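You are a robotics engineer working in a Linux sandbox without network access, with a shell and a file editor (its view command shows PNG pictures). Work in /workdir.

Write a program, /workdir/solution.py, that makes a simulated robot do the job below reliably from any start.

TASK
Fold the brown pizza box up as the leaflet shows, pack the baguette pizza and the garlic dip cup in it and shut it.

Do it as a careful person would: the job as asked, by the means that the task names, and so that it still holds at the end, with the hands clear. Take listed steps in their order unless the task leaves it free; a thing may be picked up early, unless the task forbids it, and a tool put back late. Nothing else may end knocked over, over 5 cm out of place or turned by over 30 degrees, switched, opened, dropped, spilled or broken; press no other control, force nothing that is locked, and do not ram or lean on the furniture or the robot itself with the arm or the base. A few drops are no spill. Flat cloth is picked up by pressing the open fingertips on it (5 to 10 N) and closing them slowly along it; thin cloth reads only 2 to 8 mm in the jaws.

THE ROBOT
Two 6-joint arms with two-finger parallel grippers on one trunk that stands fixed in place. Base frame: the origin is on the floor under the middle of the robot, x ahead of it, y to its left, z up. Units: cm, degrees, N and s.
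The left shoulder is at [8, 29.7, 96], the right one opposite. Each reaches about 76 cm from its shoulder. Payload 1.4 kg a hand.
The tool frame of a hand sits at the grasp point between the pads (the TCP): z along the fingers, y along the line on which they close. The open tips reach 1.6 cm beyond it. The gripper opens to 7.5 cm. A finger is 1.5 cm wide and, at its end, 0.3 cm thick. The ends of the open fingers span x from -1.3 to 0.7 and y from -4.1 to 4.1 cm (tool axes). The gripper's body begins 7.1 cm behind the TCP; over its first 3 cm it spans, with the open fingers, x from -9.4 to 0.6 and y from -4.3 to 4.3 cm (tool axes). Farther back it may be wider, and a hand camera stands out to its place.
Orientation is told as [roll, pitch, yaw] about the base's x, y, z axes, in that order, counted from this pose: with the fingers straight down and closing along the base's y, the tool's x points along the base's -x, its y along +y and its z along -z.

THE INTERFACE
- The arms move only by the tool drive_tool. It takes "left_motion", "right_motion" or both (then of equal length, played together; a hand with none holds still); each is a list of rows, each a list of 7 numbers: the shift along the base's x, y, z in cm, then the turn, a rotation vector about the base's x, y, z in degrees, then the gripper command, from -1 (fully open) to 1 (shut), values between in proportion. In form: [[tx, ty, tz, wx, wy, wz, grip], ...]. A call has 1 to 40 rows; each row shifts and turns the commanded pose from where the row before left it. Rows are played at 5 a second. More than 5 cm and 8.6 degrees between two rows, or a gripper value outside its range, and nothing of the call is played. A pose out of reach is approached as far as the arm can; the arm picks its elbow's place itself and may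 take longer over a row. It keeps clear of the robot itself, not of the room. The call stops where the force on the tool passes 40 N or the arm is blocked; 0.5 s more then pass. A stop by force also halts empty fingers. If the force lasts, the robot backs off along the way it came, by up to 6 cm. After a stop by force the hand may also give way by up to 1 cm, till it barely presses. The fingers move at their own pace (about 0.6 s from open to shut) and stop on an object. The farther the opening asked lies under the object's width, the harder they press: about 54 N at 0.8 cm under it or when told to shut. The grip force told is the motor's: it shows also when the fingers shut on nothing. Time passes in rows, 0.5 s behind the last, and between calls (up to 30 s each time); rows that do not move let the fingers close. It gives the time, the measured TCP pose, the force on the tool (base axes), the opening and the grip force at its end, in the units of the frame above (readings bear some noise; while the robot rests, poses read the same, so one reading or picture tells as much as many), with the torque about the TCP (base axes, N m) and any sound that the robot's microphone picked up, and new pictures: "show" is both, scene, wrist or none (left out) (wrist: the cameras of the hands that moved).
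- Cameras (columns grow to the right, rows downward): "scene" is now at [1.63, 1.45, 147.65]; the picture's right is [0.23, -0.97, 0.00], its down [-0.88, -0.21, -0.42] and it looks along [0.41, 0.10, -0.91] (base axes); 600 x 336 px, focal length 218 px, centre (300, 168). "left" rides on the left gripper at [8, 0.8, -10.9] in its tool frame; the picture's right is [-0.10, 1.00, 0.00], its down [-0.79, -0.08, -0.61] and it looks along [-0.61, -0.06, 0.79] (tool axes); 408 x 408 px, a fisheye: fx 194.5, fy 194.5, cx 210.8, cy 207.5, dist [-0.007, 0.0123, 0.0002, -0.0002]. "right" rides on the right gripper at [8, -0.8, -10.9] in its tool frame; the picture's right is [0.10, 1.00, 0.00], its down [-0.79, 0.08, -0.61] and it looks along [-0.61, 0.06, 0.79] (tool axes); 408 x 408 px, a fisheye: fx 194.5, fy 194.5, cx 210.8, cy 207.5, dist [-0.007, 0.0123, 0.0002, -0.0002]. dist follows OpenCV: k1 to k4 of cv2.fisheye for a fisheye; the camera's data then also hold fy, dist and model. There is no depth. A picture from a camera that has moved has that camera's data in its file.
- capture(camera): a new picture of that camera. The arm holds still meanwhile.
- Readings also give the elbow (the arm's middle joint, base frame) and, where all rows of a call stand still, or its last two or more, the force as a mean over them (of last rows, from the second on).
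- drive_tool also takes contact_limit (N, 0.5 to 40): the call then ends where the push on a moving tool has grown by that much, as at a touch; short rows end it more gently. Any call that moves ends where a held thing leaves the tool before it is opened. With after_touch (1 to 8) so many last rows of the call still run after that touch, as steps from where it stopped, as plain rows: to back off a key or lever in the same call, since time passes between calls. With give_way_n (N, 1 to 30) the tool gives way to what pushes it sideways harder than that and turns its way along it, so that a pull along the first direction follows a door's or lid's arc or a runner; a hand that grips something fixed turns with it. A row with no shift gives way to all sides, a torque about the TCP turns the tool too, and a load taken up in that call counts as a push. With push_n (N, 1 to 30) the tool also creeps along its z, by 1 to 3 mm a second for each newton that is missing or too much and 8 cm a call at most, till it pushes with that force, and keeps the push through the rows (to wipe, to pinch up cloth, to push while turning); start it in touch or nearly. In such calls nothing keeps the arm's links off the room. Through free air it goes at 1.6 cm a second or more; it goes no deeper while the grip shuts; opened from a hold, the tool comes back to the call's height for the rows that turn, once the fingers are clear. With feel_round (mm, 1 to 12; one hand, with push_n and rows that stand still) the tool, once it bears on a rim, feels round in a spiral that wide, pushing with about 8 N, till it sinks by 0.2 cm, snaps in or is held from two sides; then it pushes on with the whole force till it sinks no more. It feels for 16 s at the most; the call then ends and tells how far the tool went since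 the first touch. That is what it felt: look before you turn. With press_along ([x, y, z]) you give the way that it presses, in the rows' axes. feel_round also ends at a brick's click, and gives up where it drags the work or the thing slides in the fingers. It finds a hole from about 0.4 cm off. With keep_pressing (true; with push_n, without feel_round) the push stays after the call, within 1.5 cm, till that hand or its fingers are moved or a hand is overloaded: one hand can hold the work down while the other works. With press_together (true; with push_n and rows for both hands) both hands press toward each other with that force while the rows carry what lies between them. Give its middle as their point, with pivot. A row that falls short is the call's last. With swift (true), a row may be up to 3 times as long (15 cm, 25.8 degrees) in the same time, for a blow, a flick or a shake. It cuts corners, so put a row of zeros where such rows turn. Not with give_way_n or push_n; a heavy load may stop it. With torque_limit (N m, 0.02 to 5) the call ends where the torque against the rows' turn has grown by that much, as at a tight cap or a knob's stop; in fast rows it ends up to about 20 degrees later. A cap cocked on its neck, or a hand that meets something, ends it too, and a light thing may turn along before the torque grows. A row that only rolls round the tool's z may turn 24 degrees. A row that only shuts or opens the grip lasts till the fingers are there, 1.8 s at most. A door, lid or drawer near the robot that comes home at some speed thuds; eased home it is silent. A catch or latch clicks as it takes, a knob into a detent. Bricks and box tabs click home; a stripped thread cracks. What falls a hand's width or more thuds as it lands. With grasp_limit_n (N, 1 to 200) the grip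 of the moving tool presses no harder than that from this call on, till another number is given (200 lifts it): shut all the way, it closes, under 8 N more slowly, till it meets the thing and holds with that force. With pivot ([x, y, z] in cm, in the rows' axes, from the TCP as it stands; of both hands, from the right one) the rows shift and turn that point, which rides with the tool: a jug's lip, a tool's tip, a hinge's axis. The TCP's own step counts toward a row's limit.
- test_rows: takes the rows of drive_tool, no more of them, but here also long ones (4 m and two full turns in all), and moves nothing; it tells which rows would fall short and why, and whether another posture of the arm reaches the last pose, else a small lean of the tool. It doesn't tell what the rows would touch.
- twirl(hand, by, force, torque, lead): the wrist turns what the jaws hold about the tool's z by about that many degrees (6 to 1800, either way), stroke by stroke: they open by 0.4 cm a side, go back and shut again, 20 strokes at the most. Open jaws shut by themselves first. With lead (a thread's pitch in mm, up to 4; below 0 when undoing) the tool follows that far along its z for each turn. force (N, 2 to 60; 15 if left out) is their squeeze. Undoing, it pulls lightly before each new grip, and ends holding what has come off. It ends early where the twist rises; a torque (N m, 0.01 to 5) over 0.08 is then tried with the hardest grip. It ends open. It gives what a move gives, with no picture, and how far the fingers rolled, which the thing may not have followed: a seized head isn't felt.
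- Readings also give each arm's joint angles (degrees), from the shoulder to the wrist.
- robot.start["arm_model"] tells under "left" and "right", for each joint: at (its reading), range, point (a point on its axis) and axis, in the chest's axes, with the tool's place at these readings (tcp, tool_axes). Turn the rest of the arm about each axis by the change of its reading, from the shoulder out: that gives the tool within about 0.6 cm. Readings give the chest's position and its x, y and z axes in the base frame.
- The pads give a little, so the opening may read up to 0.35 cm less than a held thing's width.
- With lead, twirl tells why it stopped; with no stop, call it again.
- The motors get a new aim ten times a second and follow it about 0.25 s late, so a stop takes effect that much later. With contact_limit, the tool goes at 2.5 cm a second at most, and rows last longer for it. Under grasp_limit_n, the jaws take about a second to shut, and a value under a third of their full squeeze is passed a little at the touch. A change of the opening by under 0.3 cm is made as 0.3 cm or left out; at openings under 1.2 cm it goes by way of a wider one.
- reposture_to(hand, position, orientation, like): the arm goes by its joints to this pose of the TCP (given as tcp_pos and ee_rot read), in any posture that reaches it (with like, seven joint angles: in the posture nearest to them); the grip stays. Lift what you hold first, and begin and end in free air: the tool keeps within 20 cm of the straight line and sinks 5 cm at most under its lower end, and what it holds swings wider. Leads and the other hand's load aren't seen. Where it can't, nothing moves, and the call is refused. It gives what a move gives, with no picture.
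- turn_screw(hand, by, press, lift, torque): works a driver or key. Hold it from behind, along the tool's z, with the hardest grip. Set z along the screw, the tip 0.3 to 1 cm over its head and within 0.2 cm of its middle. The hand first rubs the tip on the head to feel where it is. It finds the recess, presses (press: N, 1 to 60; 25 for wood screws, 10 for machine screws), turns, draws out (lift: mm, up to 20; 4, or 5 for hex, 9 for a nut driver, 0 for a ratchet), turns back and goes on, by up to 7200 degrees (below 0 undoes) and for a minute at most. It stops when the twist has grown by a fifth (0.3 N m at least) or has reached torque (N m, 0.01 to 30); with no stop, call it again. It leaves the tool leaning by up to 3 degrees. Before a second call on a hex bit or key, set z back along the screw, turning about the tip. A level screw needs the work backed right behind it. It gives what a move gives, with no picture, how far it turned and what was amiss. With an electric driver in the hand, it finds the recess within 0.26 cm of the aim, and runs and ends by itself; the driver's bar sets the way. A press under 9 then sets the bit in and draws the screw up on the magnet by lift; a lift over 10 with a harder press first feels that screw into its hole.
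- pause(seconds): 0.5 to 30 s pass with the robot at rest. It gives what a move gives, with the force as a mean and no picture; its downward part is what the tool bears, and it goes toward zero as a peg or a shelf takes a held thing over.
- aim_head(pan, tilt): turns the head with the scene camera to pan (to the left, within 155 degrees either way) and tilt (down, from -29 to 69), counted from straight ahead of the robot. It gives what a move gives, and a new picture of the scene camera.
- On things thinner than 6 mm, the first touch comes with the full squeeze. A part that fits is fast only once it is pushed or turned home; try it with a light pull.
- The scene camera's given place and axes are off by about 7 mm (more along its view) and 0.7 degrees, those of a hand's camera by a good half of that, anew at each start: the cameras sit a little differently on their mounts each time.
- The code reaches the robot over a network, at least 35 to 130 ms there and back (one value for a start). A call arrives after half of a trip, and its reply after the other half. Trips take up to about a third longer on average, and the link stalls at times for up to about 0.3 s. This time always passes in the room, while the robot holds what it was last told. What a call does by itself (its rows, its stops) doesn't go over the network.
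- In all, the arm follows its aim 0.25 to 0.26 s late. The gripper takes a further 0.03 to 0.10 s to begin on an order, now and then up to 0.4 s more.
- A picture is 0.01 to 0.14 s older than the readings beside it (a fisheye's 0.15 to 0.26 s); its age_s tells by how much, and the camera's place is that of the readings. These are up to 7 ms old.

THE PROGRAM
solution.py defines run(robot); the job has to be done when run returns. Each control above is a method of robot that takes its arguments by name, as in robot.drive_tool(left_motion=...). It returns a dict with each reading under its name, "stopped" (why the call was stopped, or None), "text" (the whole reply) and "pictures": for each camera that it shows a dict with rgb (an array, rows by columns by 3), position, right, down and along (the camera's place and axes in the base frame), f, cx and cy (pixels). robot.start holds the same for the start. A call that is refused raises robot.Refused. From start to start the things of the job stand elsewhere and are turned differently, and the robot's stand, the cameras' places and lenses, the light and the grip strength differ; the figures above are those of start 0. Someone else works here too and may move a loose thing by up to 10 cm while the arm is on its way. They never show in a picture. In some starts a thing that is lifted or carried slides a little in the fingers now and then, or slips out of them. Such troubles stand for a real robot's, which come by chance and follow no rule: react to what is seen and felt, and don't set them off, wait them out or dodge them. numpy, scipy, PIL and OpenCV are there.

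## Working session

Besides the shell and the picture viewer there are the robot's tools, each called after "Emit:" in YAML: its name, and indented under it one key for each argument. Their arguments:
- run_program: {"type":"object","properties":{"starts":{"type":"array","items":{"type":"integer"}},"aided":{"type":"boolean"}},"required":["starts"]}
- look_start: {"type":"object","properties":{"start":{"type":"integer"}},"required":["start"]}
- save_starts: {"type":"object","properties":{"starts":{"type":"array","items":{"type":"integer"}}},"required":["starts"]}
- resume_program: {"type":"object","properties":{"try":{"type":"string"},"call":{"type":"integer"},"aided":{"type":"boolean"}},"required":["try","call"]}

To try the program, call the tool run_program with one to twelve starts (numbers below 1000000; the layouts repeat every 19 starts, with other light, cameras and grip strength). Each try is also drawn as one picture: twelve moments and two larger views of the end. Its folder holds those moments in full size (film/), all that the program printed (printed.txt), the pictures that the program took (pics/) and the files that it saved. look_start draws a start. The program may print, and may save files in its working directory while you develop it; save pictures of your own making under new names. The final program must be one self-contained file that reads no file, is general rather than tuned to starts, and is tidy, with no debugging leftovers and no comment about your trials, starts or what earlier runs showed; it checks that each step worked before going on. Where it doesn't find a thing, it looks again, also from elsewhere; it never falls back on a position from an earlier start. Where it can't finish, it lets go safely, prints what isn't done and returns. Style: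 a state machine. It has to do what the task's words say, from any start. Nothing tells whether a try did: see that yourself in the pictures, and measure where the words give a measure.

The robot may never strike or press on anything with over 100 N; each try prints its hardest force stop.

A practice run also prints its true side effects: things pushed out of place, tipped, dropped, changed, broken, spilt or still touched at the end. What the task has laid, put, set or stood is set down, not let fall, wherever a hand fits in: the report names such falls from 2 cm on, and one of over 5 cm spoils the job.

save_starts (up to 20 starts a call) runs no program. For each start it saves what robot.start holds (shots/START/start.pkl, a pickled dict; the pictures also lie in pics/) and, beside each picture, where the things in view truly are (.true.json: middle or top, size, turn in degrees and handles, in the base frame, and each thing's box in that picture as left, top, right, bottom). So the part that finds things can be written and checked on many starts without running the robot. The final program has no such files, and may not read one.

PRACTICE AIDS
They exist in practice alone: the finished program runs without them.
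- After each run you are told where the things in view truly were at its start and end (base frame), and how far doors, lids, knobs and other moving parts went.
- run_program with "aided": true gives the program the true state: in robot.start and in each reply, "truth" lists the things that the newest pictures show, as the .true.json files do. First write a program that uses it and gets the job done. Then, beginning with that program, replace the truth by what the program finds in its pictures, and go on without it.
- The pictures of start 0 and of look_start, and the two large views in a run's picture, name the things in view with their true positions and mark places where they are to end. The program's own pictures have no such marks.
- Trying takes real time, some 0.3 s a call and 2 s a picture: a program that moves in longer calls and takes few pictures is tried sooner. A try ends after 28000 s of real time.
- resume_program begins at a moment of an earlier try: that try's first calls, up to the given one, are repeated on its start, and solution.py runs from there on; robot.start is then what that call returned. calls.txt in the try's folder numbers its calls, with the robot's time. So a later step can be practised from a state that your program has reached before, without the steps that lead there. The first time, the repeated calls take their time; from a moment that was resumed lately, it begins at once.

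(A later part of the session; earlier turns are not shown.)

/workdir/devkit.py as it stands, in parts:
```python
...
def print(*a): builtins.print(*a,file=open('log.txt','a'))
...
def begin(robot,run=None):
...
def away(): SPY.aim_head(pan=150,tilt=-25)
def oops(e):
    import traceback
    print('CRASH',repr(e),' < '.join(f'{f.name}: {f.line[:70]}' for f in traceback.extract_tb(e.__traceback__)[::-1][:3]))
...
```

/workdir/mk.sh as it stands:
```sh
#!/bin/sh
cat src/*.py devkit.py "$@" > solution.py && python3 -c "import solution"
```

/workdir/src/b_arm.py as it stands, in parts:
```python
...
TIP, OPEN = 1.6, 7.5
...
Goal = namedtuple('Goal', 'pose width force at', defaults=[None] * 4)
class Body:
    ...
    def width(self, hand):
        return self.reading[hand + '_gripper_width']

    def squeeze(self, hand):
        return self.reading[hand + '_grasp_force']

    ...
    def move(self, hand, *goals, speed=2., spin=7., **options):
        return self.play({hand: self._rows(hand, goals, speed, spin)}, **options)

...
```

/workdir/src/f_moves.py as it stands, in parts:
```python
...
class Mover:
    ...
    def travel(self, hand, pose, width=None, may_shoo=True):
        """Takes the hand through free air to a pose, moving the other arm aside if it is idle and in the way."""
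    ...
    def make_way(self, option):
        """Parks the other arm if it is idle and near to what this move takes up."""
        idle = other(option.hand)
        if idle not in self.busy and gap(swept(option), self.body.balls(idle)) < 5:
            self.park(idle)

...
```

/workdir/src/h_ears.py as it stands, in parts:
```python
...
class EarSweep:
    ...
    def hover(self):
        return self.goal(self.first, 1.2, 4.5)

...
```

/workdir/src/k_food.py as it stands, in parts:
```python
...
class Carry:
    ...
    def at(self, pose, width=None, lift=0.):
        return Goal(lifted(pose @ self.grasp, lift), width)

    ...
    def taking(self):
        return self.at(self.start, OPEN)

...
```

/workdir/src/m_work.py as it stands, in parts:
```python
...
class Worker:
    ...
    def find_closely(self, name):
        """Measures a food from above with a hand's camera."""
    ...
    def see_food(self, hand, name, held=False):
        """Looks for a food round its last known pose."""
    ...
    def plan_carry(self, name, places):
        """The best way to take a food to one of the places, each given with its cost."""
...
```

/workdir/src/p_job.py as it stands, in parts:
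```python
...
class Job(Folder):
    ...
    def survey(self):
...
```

```bash
cd /workdir && for d in runs/077_*; do echo "== $d"; grep -E "^G|!|CRASH|moved" $d/log.txt | cut -c1-170; done
```

```text
== runs/077_start21
  #31 ! stopped in row 6 (left hand): the held thing left the tool; the commanded pose is now the measured one
  #33 ! stopped in row 4 (left hand): the held thing left the tool; the commanded pose is now the measured one
  #35 ! stopped in row 5 (left hand): the held thing left the tool; the commanded pose is now the measured one
  #37 ! stopped in row 4 (left hand): the held thing left the tool; the commanded pose is now the measured one
G l 4.6 3 4.49/3.0 4.5/3.4 4.42/4.2 4.49/3.3 up 4.49/3.0 z75.9
  #41 ! stopped in row 5 (left hand): the held thing left the tool; the commanded pose is now the measured one
  #43 ! stopped in row 4 (left hand): the held thing left the tool; the commanded pose is now the measured one
  #45 ! stopped in row 5 (left hand): the held thing left the tool; the commanded pose is now the measured one
  #47 ! stopped in row 5 (left hand): the held thing left the tool; the commanded pose is now the measured one
G l 4.6 4 4.42/4.3 4.58/2.3 4.58/2.3 4.4/3.6 up 4.67/2.8 z75.9
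  #53 ! stopped in row 6 (left hand): the held thing left the tool; the commanded pose is now the measured one
  #55 ! stopped in row 5 (left hand): the held thing left the tool; the commanded pose is now the measured one
  #57 ! stopped in row 5 (left hand): the held thing left the tool; the commanded pose is now the measured one
G l 4.5 3 4.61/3.1 4.49/3.4 4.42/4.1 4.42/3.3 up 4.42/4.5 z75.9
  #67 ! stopped in row 5 (left hand): the held thing left the tool; the commanded pose is now the measured one
G l 4.5 4 4.6/2.7 4.6/2.8 4.6/2.6 4.42/3.7 up 4.42/4.7 z76.2
  #74 ! stopped in row 3 (left hand): the held thing left the tool; the commanded pose is now the measured one
G steps 5.25:5.3/0.0 4.9:4.92/1.0 4.55:4.57/2.3 4.2:4.27/6.7 3.85:3.94/9.1 3.5:3.62/11.3
== runs/077_start22
  #32 ! stopped in row 4 (left hand): the held thing left the tool; the commanded pose is now the measured one
  #34 ! stopped in row 4 (left hand): the held thing left the tool; the commanded pose is now the measured one
G l 4.6 3 4.48/2.5 4.6/2.1 4.5/1.3 4.5/0.4 up 4.5/0.0 z75.9
  #43 box moved 0.1 0.4 0.0
G l 4.6 4 4.5/1.0 4.5/0.7 4.48/0.3 4.5/0.8 up 4.48/1.0 z75.9
  #56 ! stopped in row 4 (left hand): the held thing left the tool; the commanded pose is now the measured one
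  #58 ! stopped in row 4 (left hand): the held thing left the tool; the commanded pose is now the measured one
G l 4.5 3 4.48/0.9 4.41/1.1 4.5/1.1 4.5/1.0 up 4.5/0.9 z75.8
  #64 ! stopped in row 4 (left hand): the held thing left the tool; the commanded pose is now the measured one
  #68 ! stopped in row 4 (left hand): the held thing left the tool; the commanded pose is now the measured one
G l 4.5 4 4.5/0.3 4.52/2.8 4.45/1.7 4.5/0.5 up 4.5/0.5 z75.9
  #77 ! stopped in row 3 (left hand): the held thing left the tool; the commanded pose is now the measured one
  #78 ! stopped in row 3 (left hand): the held thing left the tool; the commanded pose is now the measured one
G steps 5.25:5.3/0.0 4.9:4.9/0.1 4.55:4.39/43.3 4.2:4.2/1.4 3.85:3.78/6.1 3.5:3.51/7.2
== runs/077_start24
  #30 ! stopped in row 4 (right hand): the held thing left the tool; the commanded pose is now the measured one
  #32 ! stopped in row 6 (right hand): the held thing left the tool; the commanded pose is now the measured one
  #34 ! stopped in row 6 (right hand): the held thing left the tool; the commanded pose is now the measured one
  #36 ! stopped in row 4 (right hand): the held thing left the tool; the commanded pose is now the measured one
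G r 4.6 3 4.51/3.8 4.51/3.3 4.51/3.4 4.51/3.3 up 4.51/3.1 z76.1
  #40 ! stopped in row 7 (right hand): the held thing left the tool; the commanded pose is now the measured one
  #42 ! stopped in row 7 (right hand): the held thing left the tool; the commanded pose is now the measured one
  #46 ! stopped in row 5 (right hand): the held thing left the tool; the commanded pose is now the measured one
G r 4.6 4 4.6/3.4 4.6/2.8 4.65/3.2 4.6/2.7 up 4.6/2.5 z76.1
  #50 ! stopped in row 5 (right hand): the held thing left the tool; the commanded pose is now the measured one
  #52 ! stopped in row 6 (right hand): the held thing left the tool; the commanded pose is now the measured one
  #54 ! stopped in row 6 (right hand): the held thing left the tool; the commanded pose is now the measured one
  #56 ! stopped in row 7 (right hand): the held thing left the tool; the commanded pose is now the measured one
G r 4.5 3 4.51/3.7 4.53/3.6 4.51/3.8 4.51/3.6 up 4.51/4.1 z75.9
  #63 box moved 0.3 0.5 1.0
G r 4.5 4 4.62/3.3 4.6/2.9 4.6/3.1 4.6/2.6 up 4.6/3.1 z75.9
  #74 ! stopped in row 2 (right hand): the held thing left the tool; the commanded pose is now the measured one
  #75 ! stopped in row 2 (right hand): the held thing left the tool; the commanded pose is now the measured one
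G steps 5.25:5.29/0.0 4.9:4.9/1.1 4.55:4.53/3.1 4.2:4.09/9.3 3.85:3.84/0.1 3.5:3.36/10.2
== runs/077_start30
  #30 ! stopped in row 4 (right hand): the held thing left the tool; the commanded pose is now the measured one
  #32 ! stopped in row 4 (right hand): the held thing left the tool; the commanded pose is now the measured one
  #34 ! stopped in row 4 (right hand): the held thing left the tool; the commanded pose is now the measured one
  #36 ! stopped in row 4 (right hand): the held thing left the tool; the commanded pose is now the measured one
G r 4.6 3 4.51/3.6 4.51/3.7 4.51/3.9 4.51/3.0 up 4.51/3.8 z76.2
  #40 ! stopped in row 7 (right hand): the held thing left the tool; the commanded pose is now the measured one
  #44 ! stopped in row 4 (right hand): the held thing left the tool; the commanded pose is now the measured one
  #46 ! stopped in row 4 (right hand): the held thing left the tool; the commanded pose is now the measured one
G r 4.6 4 4.62/2.9 4.62/3.2 4.51/3.8 4.51/4.2 up 4.51/3.4 z76.1
  #50 ! stopped in row 5 (right hand): the held thing left the tool; the commanded pose is now the measured one
  #52 ! stopped in row 5 (right hand): the held thing left the tool; the commanded pose is now the measured one
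  #54 ! stopped in row 5 (right hand): the held thing left the tool; the commanded pose is now the measured one
  #56 ! stopped in row 5 (right hand): the held thing left the tool; the commanded pose is now the measured one
G r 4.5 3 4.51/3.4 4.51/4.6 4.51/4.1 4.51/3.7 up 4.51/4.0 z76.2
  #60 ! stopped in row 6 (right hand): the held thing left the tool; the commanded pose is now the measured one
  #62 ! stopped in row 7 (right hand): the held thing left the tool; the commanded pose is now the measured one
  #64 ! stopped in row 6 (right hand): the held thing left the tool; the commanded pose is now the measured one
  #66 ! stopped in row 7 (right hand): the held thing left the tool; the commanded pose is now the measured one
  #67 ! stopped in row 3 (right hand): the held thing left the tool; the commanded pose is now the measured one
G r 4.5 4 4.51/4.2 4.51/3.5 4.51/3.9 4.51/4.3 up 4.51/3.7 z76.0
  #73 ! stopped in row 2 (right hand): the held thing left the tool; the commanded pose is now the measured one
  #75 ! stopped in row 5 (right hand): the held thing left the tool; the commanded pose is now the measured one
  #76 ! stopped in row 3 (right hand): the held thing left the tool; the commanded pose is now the measured one
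G steps 5.25:5.29/0.0 4.9:4.92/1.1 4.55:4.51/4.1 4.2:4.22/7.4 3.85:3.22/19.1 3.5:3.4/5.3
== runs/077_start41
  #32 ! stopped in row 6 (left hand): the held thing left the tool; the commanded pose is now the measured one
  #34 ! stopped in row 6 (left hand): the held thing left the tool; the commanded pose is now the measured one
  #36 ! stopped in row 4 (left hand): the held thing left the tool; the commanded pose is now the measured one
G l 4.6 3 4.5/3.9 4.47/3.4 4.58/1.4 4.5/1.0 up 4.5/0.5 z75.9
G l 4.6 4 4.5/1.6 4.53/0.9 4.55/1.1 4.53/0.9 up 4.53/1.0 z75.9
  #52 ! stopped in row 5 (left hand): the held thing left the tool; the commanded pose is now the measured one
  #56 ! stopped in row 5 (left hand): the held thing left the tool; the commanded pose is now the measured one
  #57 box moved 0.0 0.4 0.0
  #58 ! stopped in row 4 (left hand): the held thing left the tool; the commanded pose is now the measured one
G l 4.5 3 4.53/0.4 4.53/1.1 4.53/1.3 4.5/1.6 up 4.5/1.1 z76.0
  #64 ! stopped in row 5 (left hand): the held thing left the tool; the commanded pose is now the measured one
  #66 ! stopped in row 5 (left hand): the held thing left the tool; the commanded pose is now the measured one
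  #68 ! stopped in row 5 (left hand): the held thing left the tool; the commanded pose is now the measured one
G l 4.5 4 4.53/0.9 4.53/0.5 4.53/0.6 4.53/1.1 up 4.5/0.8 z75.7
  #76 ! stopped in row 3 (left hand): the held thing left the tool; the commanded pose is now the measured one
  #77 ! stopped in row 3 (left hand): the held thing left the tool; the commanded pose is now the measured one
  #78 ! stopped in row 3 (left hand): the held thing left the tool; the commanded pose is now the measured one
G steps 5.25:5.3/0.0 4.9:4.9/0.0 4.55:4.42/1.2 4.2:4.17/3.6 3.85:3.9/5.6 3.5:3.5/0.1
== runs/077_start54
  #30 ! stopped in row 5 (right hand): the held thing left the tool; the commanded pose is now the measured one
  #32 ! stopped in row 4 (right hand): the held thing left the tool; the commanded pose is now the measured one
  #34 ! stopped in row 4 (right hand): the held thing left the tool; the commanded pose is now the measured one
G r 4.6 3 4.41/3.2 4.47/3.2 4.64/0.5 4.55/0.6 up 4.55/0.7 z75.8
G r 4.6 4 4.52/1.2 4.55/1.3 4.55/1.3 4.52/1.3 up 4.52/2.0 z76.1
  #50 ! stopped in row 5 (right hand): the held thing left the tool; the commanded pose is now the measured one
  #52 ! stopped in row 5 (right hand): the held thing left the tool; the commanded pose is now the measured one
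G r 4.5 3 4.55/1.3 4.21/2.5 4.52/1.3 4.55/1.1 up 4.55/1.6 z75.8
  #60 ! stopped in row 3 (right hand): the held thing left the tool; the commanded pose is now the measured one
  #64 ! stopped in row 5 (right hand): the held thing left the tool; the commanded pose is now the measured one
  #66 ! stopped in row 4 (right hand): the held thing left the tool; the commanded pose is now the measured one
G r 4.5 4 4.49/0.7 4.52/0.4 4.52/0.9 4.52/1.4 up 4.52/1.0 z76.0
  #75 ! stopped in row 3 (right hand): the held thing left the tool; the commanded pose is now the measured one
  #76 ! stopped in row 2 (right hand): the held thing left the tool; the commanded pose is now the measured one
G steps 5.25:5.31/0.0 4.9:4.9/0.2 4.55:4.47/0.3 4.2:4.03/3.7 3.85:3.86/6.3 3.5:3.51/0.8
```

```bash
cd /workdir
cat > x.py <<'E'
VERBOSE=False; KEEP=False
def run(robot):
    job,st=begin(robot); b=job.body; K=int(os.getcwd().split('start')[-1])
    try:
        job.step='survey'; job.survey(); name='baguette'
        pose=job.find_closely(name)
        option=job.plan_carry(name,[(pose,0)]); hand,c=option.hand,option.move
        job.mover.make_way(option); job.mover.travel(hand,c.hover().pose,OPEN)
        c.start=job.see_food(hand,name)
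        b.move(hand,c.hover(),c.at(c.start,OPEN,2.5)); b.move(hand,c.taking(),speed=.8,wait=1)
        away()
        ws=lambda: f'{b.width(hand)}/{b.squeeze(hand)}'+('!' if b.reading['stopped'] else '')
        M={'fast':lambda w: b.move(hand,Goal(width=w),wait=4,grasp_limit_n=200),
           'near':lambda w: (b.move(hand,Goal(width=w+1.2),wait=1,grasp_limit_n=200),b.move(hand,Goal(width=w),wait=4)),
           'lim12':lambda w: b.move(hand,Goal(width=w),wait=9,grasp_limit_n=12),
           'lim7':lambda w: b.move(hand,Goal(width=w),wait=9,grasp_limit_n=7.5),
           'ramp':lambda w: b.move(hand,*[Goal(width=w+.35*k) for k in range(6,-1,-1)],wait=4,grasp_limit_n=200),
           'shut3':lambda w: b.move(hand,Goal(width=0),wait=14,grasp_limit_n=3)}
        order={22:'fast near lim12 lim7 ramp shut3',41:'near lim7 fast shut3 lim12 ramp',54:'shut3 lim12 ramp fast near lim7',
               3:'lim7 ramp shut3 near fast lim12',16:'ramp fast lim7 lim12 shut3 near'}[K].split()
        w=4.55
        for m in order:
            out=[]; low=0
            for k in range(10):
                M[m](w); out.append(ws())
                low=low+1 if (b.squeeze(hand)<1.7 if m!='shut3' else b.width(hand)<w-.3) else 0
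                b.move(hand,Goal(width=OPEN),wait=3); b.move(hand,c.taking())
                if low>1: w-=.35; low=0; out.append('DENT')
            print('G',hand[0],m,' '.join(out))
        b.move(hand,c.hover())
    except Exception as e: oops(e)
E
./mk.sh x.py
```

```text
(no output)
```

Emit:
run_program:
  starts: [22,41,54,3,16]

```text
start 22: the program ran to its end; ended at 449 s after 223 calls; force stops 0; side effects: baguette pizza broken; picture: runs/078_start22/film.png
truly, at the start (base frame, cm): brown pizza box middle [36.3, 5.9, 74.1], turned -15.0 degrees; baguette pizza middle [29.3, -15.7, 75.3], turned -175.0 degrees; brown pizza box inside top [36.3, 6.0, 74.3], turned -15.0 degrees; garlic dip cup middle [60.7, -15.1, 75.4], turned -156.0 degrees; brown pizza box left side middle [25.4, 8.7, 74.1], turned to 0.0 degrees (shut 90.0, open 0.0); brown pizza box back wall middle [39.2, 17.2, 74.1], turned to -0.0 degrees (shut 90.0, open 0.0); brown pizza box front wall middle [33.3, -5.5, 74.1], turned to -0.0 degrees (shut 90.0, open 0.0); brown pizza box left back ear middle [28.4, 20.0, 74.1], turned to 0.0 degrees (shut 90.0, open 0.0); brown pizza box left front ear middle [22.4, -2.9, 74.1], turned to -0.0 degrees (shut 90.0, open 0.0); brown pizza box right side middle [47.1, 3.0, 74.1], turned to 0.0 degrees (shut 90.0, open 0.0); brown pizza box wall top middle [32.7, -7.9, 74.1], turned to 0.0 degrees (shut 90.0, open 0.0); brown pizza box inner wall middle [32.1, -10.3, 74.1], turned to 0.0 degrees (shut 90.0, open 0.0); brown pizza box right back ear middle [50.0, 14.3, 74.1], turned to 0.0 degrees (shut 90.0, open 0.0); brown pizza box right front ear middle [44.1, -8.5, 74.1], turned to -0.0 degrees (shut 90.0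, open 0.0); brown pizza box lid middle [42.1, 28.0, 74.1], turned to 0.0 degrees (shut 90.0, open 0.0); brown pizza box left lid wing middle [32.2, 30.9, 74.1], turned to 0.0 degrees (shut 90.0, open 0.0)
truly, at the end (base frame, cm): brown pizza box middle [36.5, 7.0, 74.2], turned -15.0 degrees; baguette pizza middle [28.1, -15.6, 75.3], turned -175.0 degrees; brown pizza box inside top [36.5, 7.1, 74.3], turned -15.0 degrees; garlic dip cup middle [60.7, -15.1, 75.4], turned -156.0 degrees; brown pizza box inner wall middle [32.2, -9.1, 74.2], turned to 0.0 degrees (shut 90.0, open 0.0); brown pizza box wall top middle [32.8, -6.8, 74.1], turned to 0.0 degrees (shut 90.0, open 0.0); brown pizza box front wall middle [33.5, -4.4, 74.2], turned to -0.0 degrees (shut 90.0, open 0.0); brown pizza box left front ear middle [22.6, -1.7, 74.2], turned to 0.0 degrees (shut 90.0, open 0.0); brown pizza box right front ear middle [44.2, -7.5, 74.2], turned to -0.0 degrees (shut 90.0, open 0.0); brown pizza box left side middle [25.7, 9.9, 74.2], turned to 0.0 degrees (shut 90.0, open 0.0); brown pizza box right side middle [47.3, 4.1, 74.2], turned to -0.0 degrees (shut 90.0, open 0.0); brown pizza box back wall middle [39.5, 18.3, 74.2], turned to -0.0 degrees (shut 90.0, open 0.0); brown pizza box left back ear middle [28.7, 21.1, 74.2], turned to 0.0 degrees (shut 90.0, open 0.0)
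truly, parts that move: brown pizza box left side turns from 90 (shut) to 0 (open) degrees: 0 at the start, 0 to 0 on the way, 0 at the end; brown pizza box back wall turns from 90 (shut) to 0 (open) degrees: -0 at the start, -0 to -0 on the way, -0 at the end; brown pizza box front wall turns from 90 (shut) to 0 (open) degrees: -0 at the start, -0 to -0 on the way, -0 at the end; brown pizza box left back ear turns from 90 (shut) to 0 (open) degrees: 0 at the start, 0 to 0 on the way, 0 at the end; brown pizza box left front ear turns from 90 (shut) to 0 (open) degrees: -0 at the start, -0 to -0 on the way, 0 at the end; brown pizza box right side turns from 90 (shut) to 0 (open) degrees: 0 at the start, 0 to 0 on the way, -0 at the end; brown pizza box wall top turns from 90 (shut) to 0 (open) degrees: 0 at the start, 0 to 0 on the way, 0 at the end; brown pizza box inner wall turns from 90 (shut) to 0 (open) degrees: 0 at the start, 0 to 0 on the way, 0 at the end

start 41: the program ran to its end; ended at 413 s after 223 calls; force stops 0; side effects: baguette pizza broken; picture: runs/078_start41/film.png
truly, at the start (base frame, cm): brown pizza box middle [36.3, 5.9, 74.1], turned -15.0 degrees; baguette pizza middle [29.3, -15.7, 75.3], turned -175.0 degrees; brown pizza box inside top [36.3, 6.0, 74.3], turned -15.0 degrees; garlic dip cup middle [60.7, -15.1, 75.4], turned -156.0 degrees; brown pizza box left side middle [25.4, 8.7, 74.1], turned to 0.0 degrees (shut 90.0, open 0.0); brown pizza box inner wall middle [32.1, -10.2, 74.1], turned to 0.0 degrees (shut 90.0, open 0.0); brown pizza box left front ear middle [22.4, -2.8, 74.1], turned to -0.0 degrees (shut 90.0, open 0.0); brown pizza box wall top middle [32.7, -7.9, 74.1], turned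 to 0.0 degrees (shut 90.0, open 0.0); brown pizza box front wall middle [33.3, -5.5, 74.1], turned to -0.0 degrees (shut 90.0, open 0.0); brown pizza box left back ear middle [28.4, 20.0, 74.1], turned to 0.0 degrees (shut 90.0, open 0.0); brown pizza box right front ear middle [44.1, -8.5, 74.1], turned to -0.0 degrees (shut 90.0, open 0.0); brown pizza box back wall middle [39.2, 17.2, 74.1], turned to -0.0 degrees (shut 90.0, open 0.0); brown pizza box right side middle [47.1, 3.0, 74.1], turned to 0.0 degrees (shut 90.0, open 0.0); brown pizza box right back ear middle [50.0, 14.3, 74.1], turned to 0.0 degrees (shut 90.0, open 0.0); brown pizza box left lid wing middle [32.2, 30.9, 74.1], turned to 0.0 degrees (shut 90.0, open 0.0); brown pizza box lid middle [42.1, 28.1, 74.1], turned to 0.0 degrees (shut 90.0, open 0.0)
truly, at the end (base frame, cm): brown pizza box middle [36.4, 6.8, 74.2], turned -15.0 degrees; baguette pizza middle [28.8, -15.8, 75.3], turned -175.0 degrees; brown pizza box inside top [36.4, 6.9, 74.3], turned -15.0 degrees; garlic dip cup middle [60.7, -15.1, 75.4], turned -156.0 degrees; brown pizza box inner wall middle [32.0, -9.3, 74.2], turned to 0.0 degrees (shut 90.0, open 0.0); brown pizza box wall top middle [32.6, -6.9, 74.1], turned to 0.0 degrees (shut 90.0, open 0.0); brown pizza box front wall middle [33.3, -4.5, 74.1], turned to 0.0 degrees (shut 90.0, open 0.0); brown pizza box left front ear middle [22.4, -1.8, 74.2], turned to 0.0 degrees (shut 90.0, open 0.0); brown pizza box right front ear middle [44.0, -7.7, 74.2], turned to 0.0 degrees (shut 90.0, open 0.0); brown pizza box left side middle [25.5, 9.7, 74.2], turned to -0.0 degrees (shut 90.0, open 0.0); brown pizza box right side middle [47.2, 3.8, 74.2], turned to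 -0.0 degrees (shut 90.0, open 0.0); brown pizza box back wall middle [39.5, 18.1, 74.2], turned to -0.0 degrees (shut 90.0, open 0.0); brown pizza box left back ear middle [28.6, 21.0, 74.2], turned to 0.0 degrees (shut 90.0, open 0.0)
truly, parts that move: brown pizza box left side turns from 90 (shut) to 0 (open) degrees: 0 at the start, 0 to 0 on the way, -0 at the end; brown pizza box inner wall turns from 90 (shut) to 0 (open) degrees: 0 at the start, 0 to 0 on the way, 0 at the end; brown pizza box left front ear turns from 90 (shut) to 0 (open) degrees: -0 at the start, -0 to -0 on the way, 0 at the end; brown pizza box wall top turns from 90 (shut) to 0 (open) degrees: 0 at the start, 0 to 0 on the way, 0 at the end; brown pizza box front wall turns from 90 (shut) to 0 (open) degrees: -0 at the start, -0 to -0 on the way, 0 at the end; brown pizza box left back ear turns from 90 (shut) to 0 (open) degrees: 0 at the start, 0 to 0 on the way, 0 at the end; brown pizza box right front ear turns from 90 (shut) to 0 (open) degrees: -0 at the start, -0 to -0 on the way, 0 at the end; brown pizza box back wall turns from 90 (shut) to 0 (open) degrees: -0 at the start, -0 to -0 on the way, -0 at the end

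start 54: the program ran to its end; ended at 408 s after 221 calls; force stops 0; side effects: baguette pizza broken; picture: runs/078_start54/film.png
truly, at the start (base frame, cm): brown pizza box middle [45.1, 22.0, 74.1], turned 18.0 degrees; baguette pizza middle [49.3, -10.5, 75.3], turned 20.0 degrees; brown pizza box inside top [45.1, 22.2, 74.3], turned 18.0 degrees; garlic dip cup middle [52.3, -1.1, 75.4], turned 179.0 degrees; brown pizza box left side middle [34.5, 18.6, 74.1], turned to 0.0 degrees (shut 90.0, open 0.0); brown pizza box left back ear middle [30.9, 29.7, 74.1], turned to 0.0 degrees (shut 90.0, open 0.0); brown pizza box back wall middle [41.5, 33.2, 74.1], turned to -0.0 degrees (shut 90.0, open 0.0); brown pizza box left front ear middle [38.2, 7.2, 74.1], turned to -0.0 degrees (shut 90.0, open 0.0); brown pizza box left lid wing middle [28.2, 40.9, 74.1], turned to 0.0 degrees (shut 90.0, open 0.0); brown pizza box lid middle [38.0, 43.8, 74.1], turned to 0.0 degrees (shut 90.0, open 0.0); brown pizza box front wall middle [48.8, 10.9, 74.1], turned to -0.0 degrees (shut 90.0, open 0.0); brown pizza box wall top middle [49.6, 8.5, 74.1], turned to 0.0 degrees (shut 90.0, open 0.0); brown pizza box right side middle [55.8, 25.5, 74.1], turned to 0.0 degrees (shut 90.0, open 0.0); brown pizza box right back ear middle [52.2, 36.6, 74.1], turned to 0.0 degrees (shut 90.0, open 0.0); brown pizza box inner wall middle [50.3, 6.2, 74.1], turned to 0.0 degrees (shut 90.0, open 0.0); brown pizza box right lid wing middle [47.7, 47.3, 74.1], turned to 0.0 degrees (shut 90.0, open 0.0)
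truly, at the end (base frame, cm): brown pizza box middle [45.1, 22.0, 74.1], turned 18.0 degrees; baguette pizza middle [51.3, -9.7, 75.3], turned 20.0 degrees; brown pizza box inside top [45.1, 22.2, 74.3], turned 18.0 degrees; garlic dip cup middle [52.3, -1.1, 75.4], turned 179.0 degrees; brown pizza box inner wall middle [50.3, 6.2, 74.1], turned to 0.0 degrees (shut 90.0, open 0.0); brown pizza box wall top middle [49.6, 8.5, 74.1], turned to 0.0 degrees (shut 90.0, open 0.0); brown pizza box left front ear middle [38.2, 7.2, 74.1], turned to -0.0 degrees (shut 90.0, open 0.0); brown pizza box front wall middle [48.8, 10.9, 74.1], turned to -0.0 degrees (shut 90.0, open 0.0); brown pizza box right front ear middle [59.5, 14.2, 74.1], turned to -0.0 degrees (shut 90.0, open 0.0); brown pizza box left lid wing middle [28.2, 40.9, 74.1], turned to 0.0 degrees (shut 90.0, open 0.0); brown pizza box lid flap middle [34.7, 54.1, 74.1], turned to 0.0 degrees (shut 90.0, open 0.0); brown pizza box left side middle [34.5, 18.6, 74.1], turned to 0.0 degrees (shut 90.0, open 0.0); brown pizza box lid middle [38.0, 43.8, 74.1], turned to 0.0 degrees (shut 90.0, open 0.0); brown pizza box left back ear middle [30.9, 29.7, 74.1], turned to 0.0 degrees (shut 90.0, open 0.0); brown pizza box right side middle [55.8, 25.5, 74.1], turned to 0.0 degrees (shut 90.0, open 0.0); brown pizza box right lid wing middle [47.7, 47.3, 74.1], turned to 0.0 degrees (shut 90.0, open 0.0)
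truly, parts that move: brown pizza box left side turns from 90 (shut) to 0 (open) degrees: 0 at the start, 0 to 0 on the way, 0 at the end; brown pizza box left back ear turns from 90 (shut) to 0 (open) degrees: 0 at the start, 0 to 0 on the way, 0 at the end; brown pizza box back wall turns from 90 (shut) to 0 (open) degrees: -0 at the start, -0 to -0 on the way, -0 at the end; brown pizza box left front ear turns from 90 (shut) to 0 (open) degrees: -0 at the start, -0 to -0 on the way, -0 at the end; brown pizza box left lid wing turns from 90 (shut) to 0 (open) degrees: 0 at the start, 0 to 0 on the way, 0 at the end; brown pizza box lid turns from 90 (shut) to 0 (open) degrees: 0 at the start, 0 to 0 on the way, 0 at the end; brown pizza box front wall turns from 90 (shut) to 0 (open) degrees: -0 at the start, -0 to -0 on the way, -0 at the end; brown pizza box wall top turns from 90 (shut) to 0 (open) degrees: 0 at the start, 0 to 0 on the way, 0 at the end

start 3: the program ran to its end; ended at 451 s after 223 calls; force stops 0; side effects: baguette pizza broken; picture: runs/078_start3/film.png
truly, at the start (base frame, cm): brown pizza box middle [36.3, 5.9, 74.1], turned -15.0 degrees; baguette pizza middle [29.3, -15.7, 75.3], turned -175.0 degrees; brown pizza box inside top [36.3, 6.0, 74.3], turned -15.0 degrees; garlic dip cup middle [60.7, -15.1, 75.4], turned -156.0 degrees; brown pizza box left side middle [25.4, 8.7, 74.1], turned to 0.0 degrees (shut 90.0, open 0.0); brown pizza box left front ear middle [22.4, -2.9, 74.1], turned to -0.0 degrees (shut 90.0, open 0.0); brown pizza box front wall middle [33.3, -5.5, 74.1], turned to -0.0 degrees (shut 90.0, open 0.0); brown pizza box inner wall middle [32.1, -10.3, 74.1], turned to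 0.0 degrees (shut 90.0, open 0.0); brown pizza box left back ear middle [28.4, 20.0, 74.1], turned to 0.0 degrees (shut 90.0, open 0.0); brown pizza box right front ear middle [44.1, -8.5, 74.1], turned to -0.0 degrees (shut 90.0, open 0.0); brown pizza box wall top middle [32.7, -7.9, 74.1], turned to 0.0 degrees (shut 90.0, open 0.0); brown pizza box back wall middle [39.2, 17.2, 74.1], turned to -0.0 degrees (shut 90.0, open 0.0); brown pizza box right side middle [47.1, 3.0, 74.1], turned to 0.0 degrees (shut 90.0, open 0.0); brown pizza box right back ear middle [50.0, 14.3, 74.1], turned to 0.0 degrees (shut 90.0, open 0.0); brown pizza box left lid wing middle [32.2, 30.9, 74.1], turned to 0.0 degrees (shut 90.0, open 0.0); brown pizza box lid middle [42.1, 28.0, 74.1], turned to 0.0 degrees (shut 90.0, open 0.0)
truly, at the end (base frame, cm): brown pizza box middle [36.4, 6.7, 74.2], turned -15.0 degrees; baguette pizza middle [28.2, -15.6, 75.3], turned -176.0 degrees; brown pizza box inside top [36.4, 6.9, 74.3], turned -15.0 degrees; garlic dip cup middle [60.7, -15.1, 75.4], turned -156.0 degrees; brown pizza box inner wall middle [32.0, -9.3, 74.2], turned to 0.0 degrees (shut 90.0, open 0.0); brown pizza box wall top middle [32.7, -7.0, 74.2], turned to 0.0 degrees (shut 90.0, open 0.0); brown pizza box front wall middle [33.3, -4.6, 74.2], turned to -0.1 degrees (shut 90.0, open 0.0); brown pizza box left front ear middle [22.5, -1.8, 74.2], turned to 0.0 degrees (shut 90.0, open 0.0); brown pizza box right front ear middle [44.1, -7.7, 74.2], turned to 0.0 degrees (shut 90.0, open 0.0); brown pizza box left side middle [25.6, 9.7, 74.2], turned to -0.0 degrees (shut 90.0, open 0.0); brown pizza box right side middle [47.2, 3.8, 74.2], turned to 0.0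 degrees (shut 90.0, open 0.0); brown pizza box back wall middle [39.5, 18.1, 74.2], turned to -0.0 degrees (shut 90.0, open 0.0); brown pizza box left back ear middle [28.6, 20.9, 74.2], turned to 0.0 degrees (shut 90.0, open 0.0)
truly, parts that move: brown pizza box left side turns from 90 (shut) to 0 (open) degrees: 0 at the start, 0 to 0 on the way, -0 at the end; brown pizza box left front ear turns from 90 (shut) to 0 (open) degrees: -0 at the start, -0 to -0 on the way, 0 at the end; brown pizza box front wall turns from 90 (shut) to 0 (open) degrees: -0 at the start, -0.1 to -0 on the way, -0.1 at the end; brown pizza box inner wall turns from 90 (shut) to 0 (open) degrees: 0 at the start, 0 to 0 on the way, 0 at the end; brown pizza box left back ear turns from 90 (shut) to 0 (open) degrees: 0 at the start, 0 to 0 on the way, 0 at the end; brown pizza box right front ear turns from 90 (shut) to 0 (open) degrees: -0 at the start, -0 to -0 on the way, 0 at the end; brown pizza box wall top turns from 90 (shut) to 0 (open) degrees: 0 at the start, 0 to 0 on the way, 0 at the end; brown pizza box back wall turns from 90 (shut) to 0 (open) degrees: -0 at the start, -0 to -0 on the way, -0 at the end

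start 16: the program ran to its end; ended at 410 s after 221 calls; force stops 0; side effects: baguette pizza broken; picture: runs/078_start16/film.png
truly, at the start (base frame, cm): brown pizza box middle [45.1, 22.0, 74.1], turned 18.0 degrees; baguette pizza middle [49.3, -10.5, 75.3], turned 20.0 degrees; brown pizza box inside top [45.1, 22.2, 74.3], turned 18.0 degrees; garlic dip cup middle [52.3, -1.1, 75.4], turned 179.0 degrees; brown pizza box left side middle [34.5, 18.6, 74.1], turned to 0.0 degrees (shut 90.0, open 0.0); brown pizza box left back ear middle [30.9, 29.7, 74.1], turned to 0.0 degrees (shut 90.0, open 0.0); brown pizza box back wall middle [41.5, 33.2, 74.1], turned to -0.0 degrees (shut 90.0, open 0.0); brown pizza box left front ear middle [38.2, 7.2, 74.1], turned to -0.0 degrees (shut 90.0, open 0.0); brown pizza box front wall middle [48.8, 10.9, 74.1], turned to -0.0 degrees (shut 90.0, open 0.0); brown pizza box wall top middle [49.6, 8.5, 74.1], turned to 0.0 degrees (shut 90.0, open 0.0); brown pizza box right side middle [55.8, 25.5, 74.1], turned to 0.0 degrees (shut 90.0, open 0.0); brown pizza box left lid wing middle [28.2, 40.9, 74.1], turned to 0.0 degrees (shut 90.0, open 0.0); brown pizza box inner wall middle [50.3, 6.2, 74.1], turned to 0.0 degrees (shut 90.0, open 0.0); brown pizza box right back ear middle [52.2, 36.6, 74.1], turned to 0.0 degrees (shut 90.0, open 0.0); brown pizza box lid middle [38.0, 43.8, 74.1], turned to 0.0 degrees (shut 90.0, open 0.0); brown pizza box right front ear middle [59.5, 14.2, 74.1], turned to -0.0 degrees (shut 90.0, open 0.0)
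truly, at the end (base frame, cm): brown pizza box middle [45.1, 22.0, 74.1], turned 18.0 degrees; baguette pizza middle [41.7, -10.2, 75.3], turned 21.0 degrees; brown pizza box inside top [45.1, 22.2, 74.3], turned 18.0 degrees; garlic dip cup middle [52.3, -1.1, 75.4], turned 179.0 degrees; brown pizza box left front ear middle [38.2, 7.2, 74.1], turned to -0.0 degrees (shut 90.0, open 0.0); brown pizza box inner wall middle [50.3, 6.2, 74.1], turned to 0.0 degrees (shut 90.0, open 0.0); brown pizza box wall top middle [49.6, 8.5, 74.1], turned to 0.0 degrees (shut 90.0, open 0.0); brown pizza box front wall middle [48.8, 10.9, 74.1], turned to -0.0 degrees (shut 90.0, open 0.0); brown pizza box left side middle [34.5, 18.6, 74.1], turned to 0.0 degrees (shut 90.0, open 0.0); brown pizza box left lid wing middle [28.2, 40.9, 74.1], turned to 0.0 degrees (shut 90.0, open 0.0); brown pizza box right front ear middle [59.5, 14.2, 74.1], turned to -0.0 degrees (shut 90.0, open 0.0); brown pizza box lid flap middle [34.7, 54.1, 74.1], turned to 0.0 degrees (shut 90.0, open 0.0); brown pizza box lid middle [38.0, 43.8, 74.1], turned to 0.0 degrees (shut 90.0, open 0.0); brown pizza box left back ear middle [30.9, 29.7, 74.1], turned to 0.0 degrees (shut 90.0, open 0.0); brown pizza box right lid wing middle [47.7, 47.3, 74.1], turned to 0.0 degrees (shut 90.0, open 0.0); brown pizza box back wall middle [41.5, 33.2, 74.1], turned to -0.0 degrees (shut 90.0, open 0.0)
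truly, parts that move: brown pizza box left side turns from 90 (shut) to 0 (open) degrees: 0 at the start, 0 to 0 on the way, 0 at the end; brown pizza box left back ear turns from 90 (shut) to 0 (open) degrees: 0 at the start, 0 to 0 on the way, 0 at the end; brown pizza box back wall turns from 90 (shut) to 0 (open) degrees: -0 at the start, -0 to -0 on the way, -0 at the end; brown pizza box left front ear turns from 90 (shut) to 0 (open) degrees: -0 at the start, -0 to -0 on the way, -0 at the end; brown pizza box front wall turns from 90 (shut) to 0 (open) degrees: -0 at the start, -0 to -0 on the way, -0 at the end; brown pizza box wall top turns from 90 (shut) to 0 (open) degrees: 0 at the start, 0 to 0 on the way, 0 at the end; brown pizza box right side turns from 90 (shut) to 0 (open) degrees: 0 at the start, 0 to 0 on the way, 0 at the end; brown pizza box left lid wing turns from 90 (shut) to 0 (open) degrees: 0 at the start, 0 to 0 on the way, 0 at the end
```

```bash
cd /workdir && for d in runs/078_*; do echo "== $d"; grep -E "^G|CRASH" $d/log.txt | cut -c1-190; done
```

```text
== runs/078_start16
G r ramp 4.57/2.5 4.47/3.8 4.4/3.9 4.39/4.8 4.35/4.9 4.39/4.8 4.4/4.2 4.39/4.7 4.52/0.1 4.44/2.1
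G r fast 4.4/1.7! 4.51/1.8! 4.4/2.2 4.4/2.1! 4.4/2.5 4.4/1.6! 4.4/2.0 4.44/1.8! 4.42/1.7 4.42/1.8
G r lim7 4.56/0.9! 4.52/1.3! DENT 4.1/4.8! 4.1/4.6! 4.11/4.6! 4.1/4.9! 4.1/4.3! 4.11/4.6! 4.1/4.5! 4.23/3.8
G r lim12 4.2/3.9! 4.15/4.3! 4.2/3.6! 4.2/4.0! 4.2/3.3! 4.2/3.3! 4.18/3.9! 4.2/3.1! 4.2/4.6! 4.15/4.4!
G r shut3 4.22/4.2 4.13/4.9 4.13/3.9 4.22/3.7 4.22/3.3 4.22/3.2 4.22/3.7 4.22/3.4 4.22/3.6 4.22/3.7
G r near 4.27/3.4 4.22/3.3! 4.27/3.5 4.22/3.7! 4.25/3.2 4.22/3.7! 4.25/2.3 4.22/3.7! 4.27/3.2 4.22/3.7!
== runs/078_start22
G l fast 4.5/2.4! 4.45/2.6! 4.43/3.2! 4.5/2.6! 4.5/2.5! 4.48/3.0! 4.6/0.0 4.65/0.4 DENT 4.2/1.4! 4.24/1.6 DENT
G l near 3.88/4.8 3.78/5.3! 3.8/5.2! 3.82/5.1! 3.76/6.3! 3.78/6.0! 3.84/4.5! 3.88/4.7 3.84/5.2! 3.88/4.8
G l lim12 3.74/6.4! 3.88/5.3! 3.78/5.6! 3.78/5.9! 3.88/4.5 3.78/5.9! 3.76/6.7! 3.74/6.1! 3.78/6.3! 3.8/5.7!
G l lim7 3.65/7.0! 3.9/3.6 3.84/4.2! 3.84/4.4! 3.84/4.4! 3.84/4.6! 3.78/4.6! 3.72/5.1! 3.84/4.7! 3.84/3.6!
G l ramp 3.88/0.6! 3.69/0.8 DENT 3.46/2.9 3.5/0.6! 3.5/0.8! DENT 3.14/0.7 3.15/0.2! DENT 2.7/5.2! 2.75/2.8! 2.75/3.4!
G l shut3 2.7/4.7 2.7/4.6 2.79/3.2 2.81/3.4 2.7/5.0 2.7/4.6 2.83/3.8 2.7/4.6 2.58/6.1 2.81/2.5
== runs/078_start3
G l lim7 4.39/4.5! 4.5/3.2! 4.39/3.7! 4.51/0.0! 4.51/0.8 DENT 4.02/3.2! 4.02/2.7! 4.02/3.1! 4.02/3.4! 4.02/3.5!
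G l ramp 4.19/2.8 4.19/2.2! 4.17/2.1! 4.17/2.5! 4.17/2.3! 4.17/1.5! 4.17/2.5! 4.17/2.9! 4.13/2.3 4.19/1.8!
G l shut3 4.13/3.2 3.93/4.7 3.93/4.3 3.93/4.9 3.93/4.4 3.86/5.7 4.04/3.5 3.93/4.9 3.93/4.3 3.93/4.8
G l near 4.22/1.8 4.22/2.3 4.22/1.9 4.22/1.8 4.22/1.8 4.22/1.9 4.22/1.7 4.22/1.9 4.22/1.4 4.22/1.7
G l fast 4.22/1.8 4.22/1.6 4.22/1.6 DENT 3.87/5.4 3.67/6.8! 3.93/3.4 3.87/4.3 3.86/1.1! 3.87/0.7 DENT 3.51/2.5!
G l lim12 3.47/3.1! 3.48/2.9! 3.5/2.5! 3.52/2.5! 3.46/3.2! 3.48/2.7! 3.5/2.9! 3.46/2.9! 3.48/3.4! 3.51/2.8!
== runs/078_start41
G l near 4.5/3.9! 4.4/4.7! 4.53/3.2! 4.53/3.1! 4.47/3.6! 4.4/3.8! 4.47/3.7! 4.4/3.9! 4.4/4.3! 4.42/3.2!
G l lim7 4.4/4.3! 4.53/3.3! 4.4/4.0! 4.4/3.4! 4.4/3.7! 4.4/4.3! 4.4/3.7! 4.4/3.5! 4.4/4.1! 4.4/3.9!
G l fast 4.35/4.6! 4.6/2.7 4.53/3.1! 4.5/3.0! 4.42/3.9! 4.53/2.8! 4.53/3.6! 4.5/3.2! 4.45/3.5! 4.6/2.8
G l shut3 4.4/4.6 4.5/3.9 4.4/5.1 4.5/3.9 4.5/3.6 4.4/4.5 4.5/3.4 4.5/3.3 4.5/3.9 4.42/4.0
G l lim12 4.5/3.6! 4.47/3.7! 4.47/3.9! 4.6/2.7 4.4/4.9! 4.6/2.9 4.5/3.1! 4.5/2.6! 4.47/3.9! 4.47/3.6!
G l ramp 4.47/4.0 4.38/4.1! 4.38/4.7! 4.38/4.6 4.38/4.1 4.38/4.3! 4.38/4.6 4.47/3.6! 4.53/1.1 4.67/0.0 DENT
== runs/078_start54
G r shut3 4.41/3.8 4.49/3.6 4.41/3.7 4.49/3.2 4.41/3.6 4.49/3.2 4.47/3.1 4.41/4.5 4.41/3.6 4.49/3.2
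G r lim12 4.49/2.5! 4.41/3.9! 4.49/2.8! 4.41/3.6! 4.52/2.6! 4.49/3.1! 4.47/2.8! 4.49/3.3! 4.44/3.0! 4.49/3.2!
G r ramp 4.58/2.7 4.44/3.5 4.55/2.9 4.35/4.3! 4.58/2.2 4.61/0.1 4.58/2.5 4.52/2.6 4.67/2.2 4.58/2.2!
G r fast 4.47/2.7! 4.47/2.4! 4.52/2.5! 4.38/3.7! 4.29/4.7! 4.38/3.4! 4.64/1.9! 4.47/3.3! 4.47/2.4! 4.47/2.8!
G r near 4.49/2.8! 4.41/3.3! 4.44/2.8! 4.41/2.9! 4.29/4.4! 4.41/3.3! 4.49/3.0! 4.47/2.8! 4.52/2.6! 4.47/2.1!
G r lim7 4.52/2.5! 4.61/0.7! 4.55/1.4! DENT 4.09/4.0! 4.23/2.8 4.09/4.1! 4.23/2.7 4.09/3.6! 4.23/2.6 4.09/3.5!
```

```bash
cd /workdir
ls -d runs/061* runs/062*; grep -n -B3 -A3 "held" runs/061*/log.txt | cut -c1-170 | head -60; grep -n -A12 "def pick" runs/061*/solution.py | cut -c1-170; grep -n -A22 "def bring" runs/061*/solution.py | cut -c1-170 | head -40
```

```text
runs/061_start0
runs/061_start14
runs/061_start4
runs/062_start4
runs/061_start0/log.txt-1-=== make_room at #23 t=56 #23 
runs/061_start0/log.txt-2-SLIDE 39.9 25.2 -15.1 -> 40.0 15.0 2.0
runs/061_start0/log.txt-3-CARRY baguette 43.1 -3.1 175.5 true 43.1 -3.2 75.3 -5.0 0.0 18
runs/061_start0/log.txt:4:  #30 held right 4.48 2.8 0.5 -0.1 -0.9 true 43.1 -3.1 75.3 -5.0 0.0
runs/061_start0/log.txt:5:  #31 held right 4.48 2.5 0.4 0.2 -0.9 true 55.2 -7.5 76.6 30.0 0.0
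runs/061_start0/log.txt-6-  set 56.1 -7.0 30.0 true 55.3 -7.5 75.3 30.0 0.0
runs/061_start0/log.txt-7-  slide from 39.9 25.2 -14.9 ('left', '0 4', '1.0 0.0 0.0', '0.0 0.0 -1.0')
runs/061_start0/log.txt-8-  #39 box moved -0.6 -7.4 4.0
--
runs/061_start0/log.txt-182-=== pack at #497 t=1288 #497 back=38 flap=42 wing+=73
runs/061_start0/log.txt-183-CARRY baguette 55.3 -7.6 31.5 true 55.3 -7.5 75.3 30.0 0.0 4
runs/061_start0/log.txt-184-  #501 see r ok 93 0.74 -0.0 -0.3 0.2 0.4 top=71/86~2 inner=97/93~2 bear+=94/91~2 lid=4/-0~2 flap=64/42~3 wing+=88/73~2
runs/061_start0/log.txt:185:  #504 held right 4.51 2.5 0.4 0.3 -0.9 true 55.3 -7.4 75.3 30.0 1.0
runs/061_start0/log.txt:186:  #505 held right 4.51 2.8 0.5 -0.1 -0.9 true 36.2 6.6 80.4 -6.0 1.0
runs/061_start0/log.txt-187-  #508 see r ok 133 0.60 0.0 -0.2 0.2 0.3 top=69/86~2 inner=99/93~2 lid=3/-0~1 flap=64/42~3 wing+=87/73~2
runs/061_start0/log.txt-188-  set 37.6 6.4 174.0 true 36.3 6.6 75.6 -7.0 0.0
runs/061_start0/log.txt-189-  #512 see l ok 79 0.93 0.1 -0.2 0.2 0.0 top=69/86~2 inner=100/93~2 lid=3/-0~1 flap=62/42~3 wing+=87/73~2
runs/061_start0/log.txt-190-CARRY cup 60.8 14.0 0.0 true 61.0 14.1 75.4 53.0 0.0 5
runs/061_start0/log.txt-191-  #516 see l ok 119 1.14 0.1 -0.2 0.2 -0.1 top=68/86~2 inner=99/93~2 lid=4/-0~1 flap=62/42~3 wing+=87/73~2
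runs/061_start0/log.txt:192:  #519 held left 5.08 7.0 0.3 -0.4 -0.9 true 60.9 13.9 75.5 53.0 0.0
runs/061_start0/log.txt-193-  #520 box moved -0.6 0.0 3.0
runs/061_start0/log.txt-194-  #520 ! left hand out of reach, approached as far as the arm can: row 22 (row 22: the arm would meet the other arm; sh
runs/061_start0/log.txt:195:  #520 held left 5.05 5.4 0.3 -0.4 -0.9 true 48.0 7.4 80.9 54.0 3.0
runs/061_start0/log.txt-196-  #521 ! left hand out of reach, approached as far as the arm can: row 1 (row 1: the arm would meet the other arm; shor
runs/061_start0/log.txt-197-  #522 ! left hand out of reach, approached as far as the arm can: row 1 (row 1: the arm would meet the other arm; shor
runs/061_start0/log.txt-198-  #523 see l ok 128 0.86 0.8 -0.2 0.2 -3.1 top=69/86~2 back=33/38~1 inner=99/93~2 lid=4/-0~1 flap=62/42~3 wing+=87/81~2
--
runs/061_start4/log.txt-1-=== make_room at #21 t=48 #21 
runs/061_start4/log.txt-2-SLIDE 43.2 31.3 9.9 -> 40.0 15.0 2.0
runs/061_start4/log.txt-3-CARRY baguette 40.8 -1.4 18.0 true 40.6 -1.4 75.3 18.0 0.0 9
runs/061_start4/log.txt:4:  #28 held right 4.61 2.3 0.5 0.2 -0.9 true 40.5 -1.2 75.3 19.0 0.0
runs/061_start4/log.txt:5:  #29 held right 3.2 7.1 0.5 -0.0 -0.9 true 54.7 -9.0 76.2 1.0 13.0
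runs/061_start4/log.txt-6-SETBACK the baguette is not in the fingers
```

```bash
cd /workdir && grep -n -A2 "held" runs/061_start14/log.txt runs/062_start4/log.txt runs/060*/log.txt | cut -c1-170 | head -40; grep -n "grasp_limit" runs/061_start4/solution.py runs/062_start4/solution.py| cut -c1-200; sed -n 26,31p runs/061_start4/calls.txt; cat runs/061_start4/printed.txt | head
```

```text
runs/062_start4/log.txt:3:  #28 held right 4.28 4.8 0.5 0.2 -0.9 true 40.4 -1.2 75.3 19.0 0.0
runs/062_start4/log.txt-4-29 0.03 0.01 0.99 0.01 -0.01 -0.00 1.00 | 4.28 5.2 37.7 -4.8 73.4 40.0 -1.6 75.3 19.0 0.0
runs/062_start4/log.txt-5-30 0.03 0.01 0.99 0.01 -0.01 -0.00 1.00 | 4.28 4.8 37.7 -4.8 74.4 40.0 -1.7 76.4 19.0 0.0
--
runs/062_start4/log.txt:26:  #50 held right 4.28 5.2 0.5 -0.0 -0.9 true 54.6 -9.0 76.7 1.0 0.0
runs/062_start4/log.txt-27-51 -0.01 0.00 -0.55 -0.00 0.00 0.00 1.00 | 4.28 4.9 56.2 -9.1 77.7 54.6 -9.0 76.3 1.0 0.0
runs/062_start4/log.txt-28-52 -0.01 0.00 -0.55 -0.00 0.00 0.00 1.00 | 4.28 4.8 56.1 -9.0 77.0 54.6 -9.0 75.5 1.0 0.0
--
runs/060_start15/log.txt:4:  #30 held right 4.45 3.3 0.1 0.3 -0.9 true 28.7 -7.9 75.3 -141.0 2.0
runs/060_start15/log.txt:5:  #31 held right 4.49 2.7 0.2 0.2 -1.0 true 54.8 -12.4 76.4 -179.0 2.0
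runs/060_start15/log.txt-6-  set 55.4 -11.9 1.5 true 55.0 -12.3 75.3 -179.0 0.0
runs/060_start15/log.txt-7-CARRY cup 46.3 -4.4 0.0 true 46.4 -4.7 75.4 -157.0 0.0 12
runs/061_start4/solution.py:1735:        body.move(hand, Goal(width=0.), wait=7, grasp_limit_n=food.squeeze)
runs/061_start4/solution.py:1784:            if down and body.move(hand, *stroke.taking(), speed=.6, wait=4, grasp_limit_n=8):
runs/061_start4/solution.py:1787:                body.move(hand, *stroke.bending(), speed=1.3, spin=3.5, wait=25 if stroke.end > 135 else 3, grasp_limit_n=stroke.squeeze)
runs/061_start4/solution.py:1864:            body.move(hand, *goals, speed=.8, spin=3, wait=2, grasp_limit_n=20)
runs/061_start4/solution.py:1871:        body.move(hand, roll.pinching(), wait=6, grasp_limit_n=20)
runs/061_start4/solution.py:1928:                body.move(hand, move.goal(0, 0.), wait=6, grasp_limit_n=20)
runs/062_start4/solution.py:1735:        body.move(hand, Goal(width=0.), wait=7, grasp_limit_n=food.squeeze)
runs/062_start4/solution.py:1784:            if down and body.move(hand, *stroke.taking(), speed=.6, wait=4, grasp_limit_n=8):
runs/062_start4/solution.py:1787:                body.move(hand, *stroke.bending(), speed=1.3, spin=3.5, wait=25 if stroke.end > 135 else 3, grasp_limit_n=stroke.squeeze)
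runs/062_start4/solution.py:1864:            body.move(hand, *goals, speed=.8, spin=3, wait=2, grasp_limit_n=20)
runs/062_start4/solution.py:1871:        body.move(hand, roll.pinching(), wait=6, grasp_limit_n=20)
runs/062_start4/solution.py:1928:                body.move(hand, move.goal(0, 0.), wait=6, grasp_limit_n=20)
26 63.8 s drive_tool
27 65.4 s drive_tool
28 69.0 s drive_tool
29 74.0 s drive_tool
```

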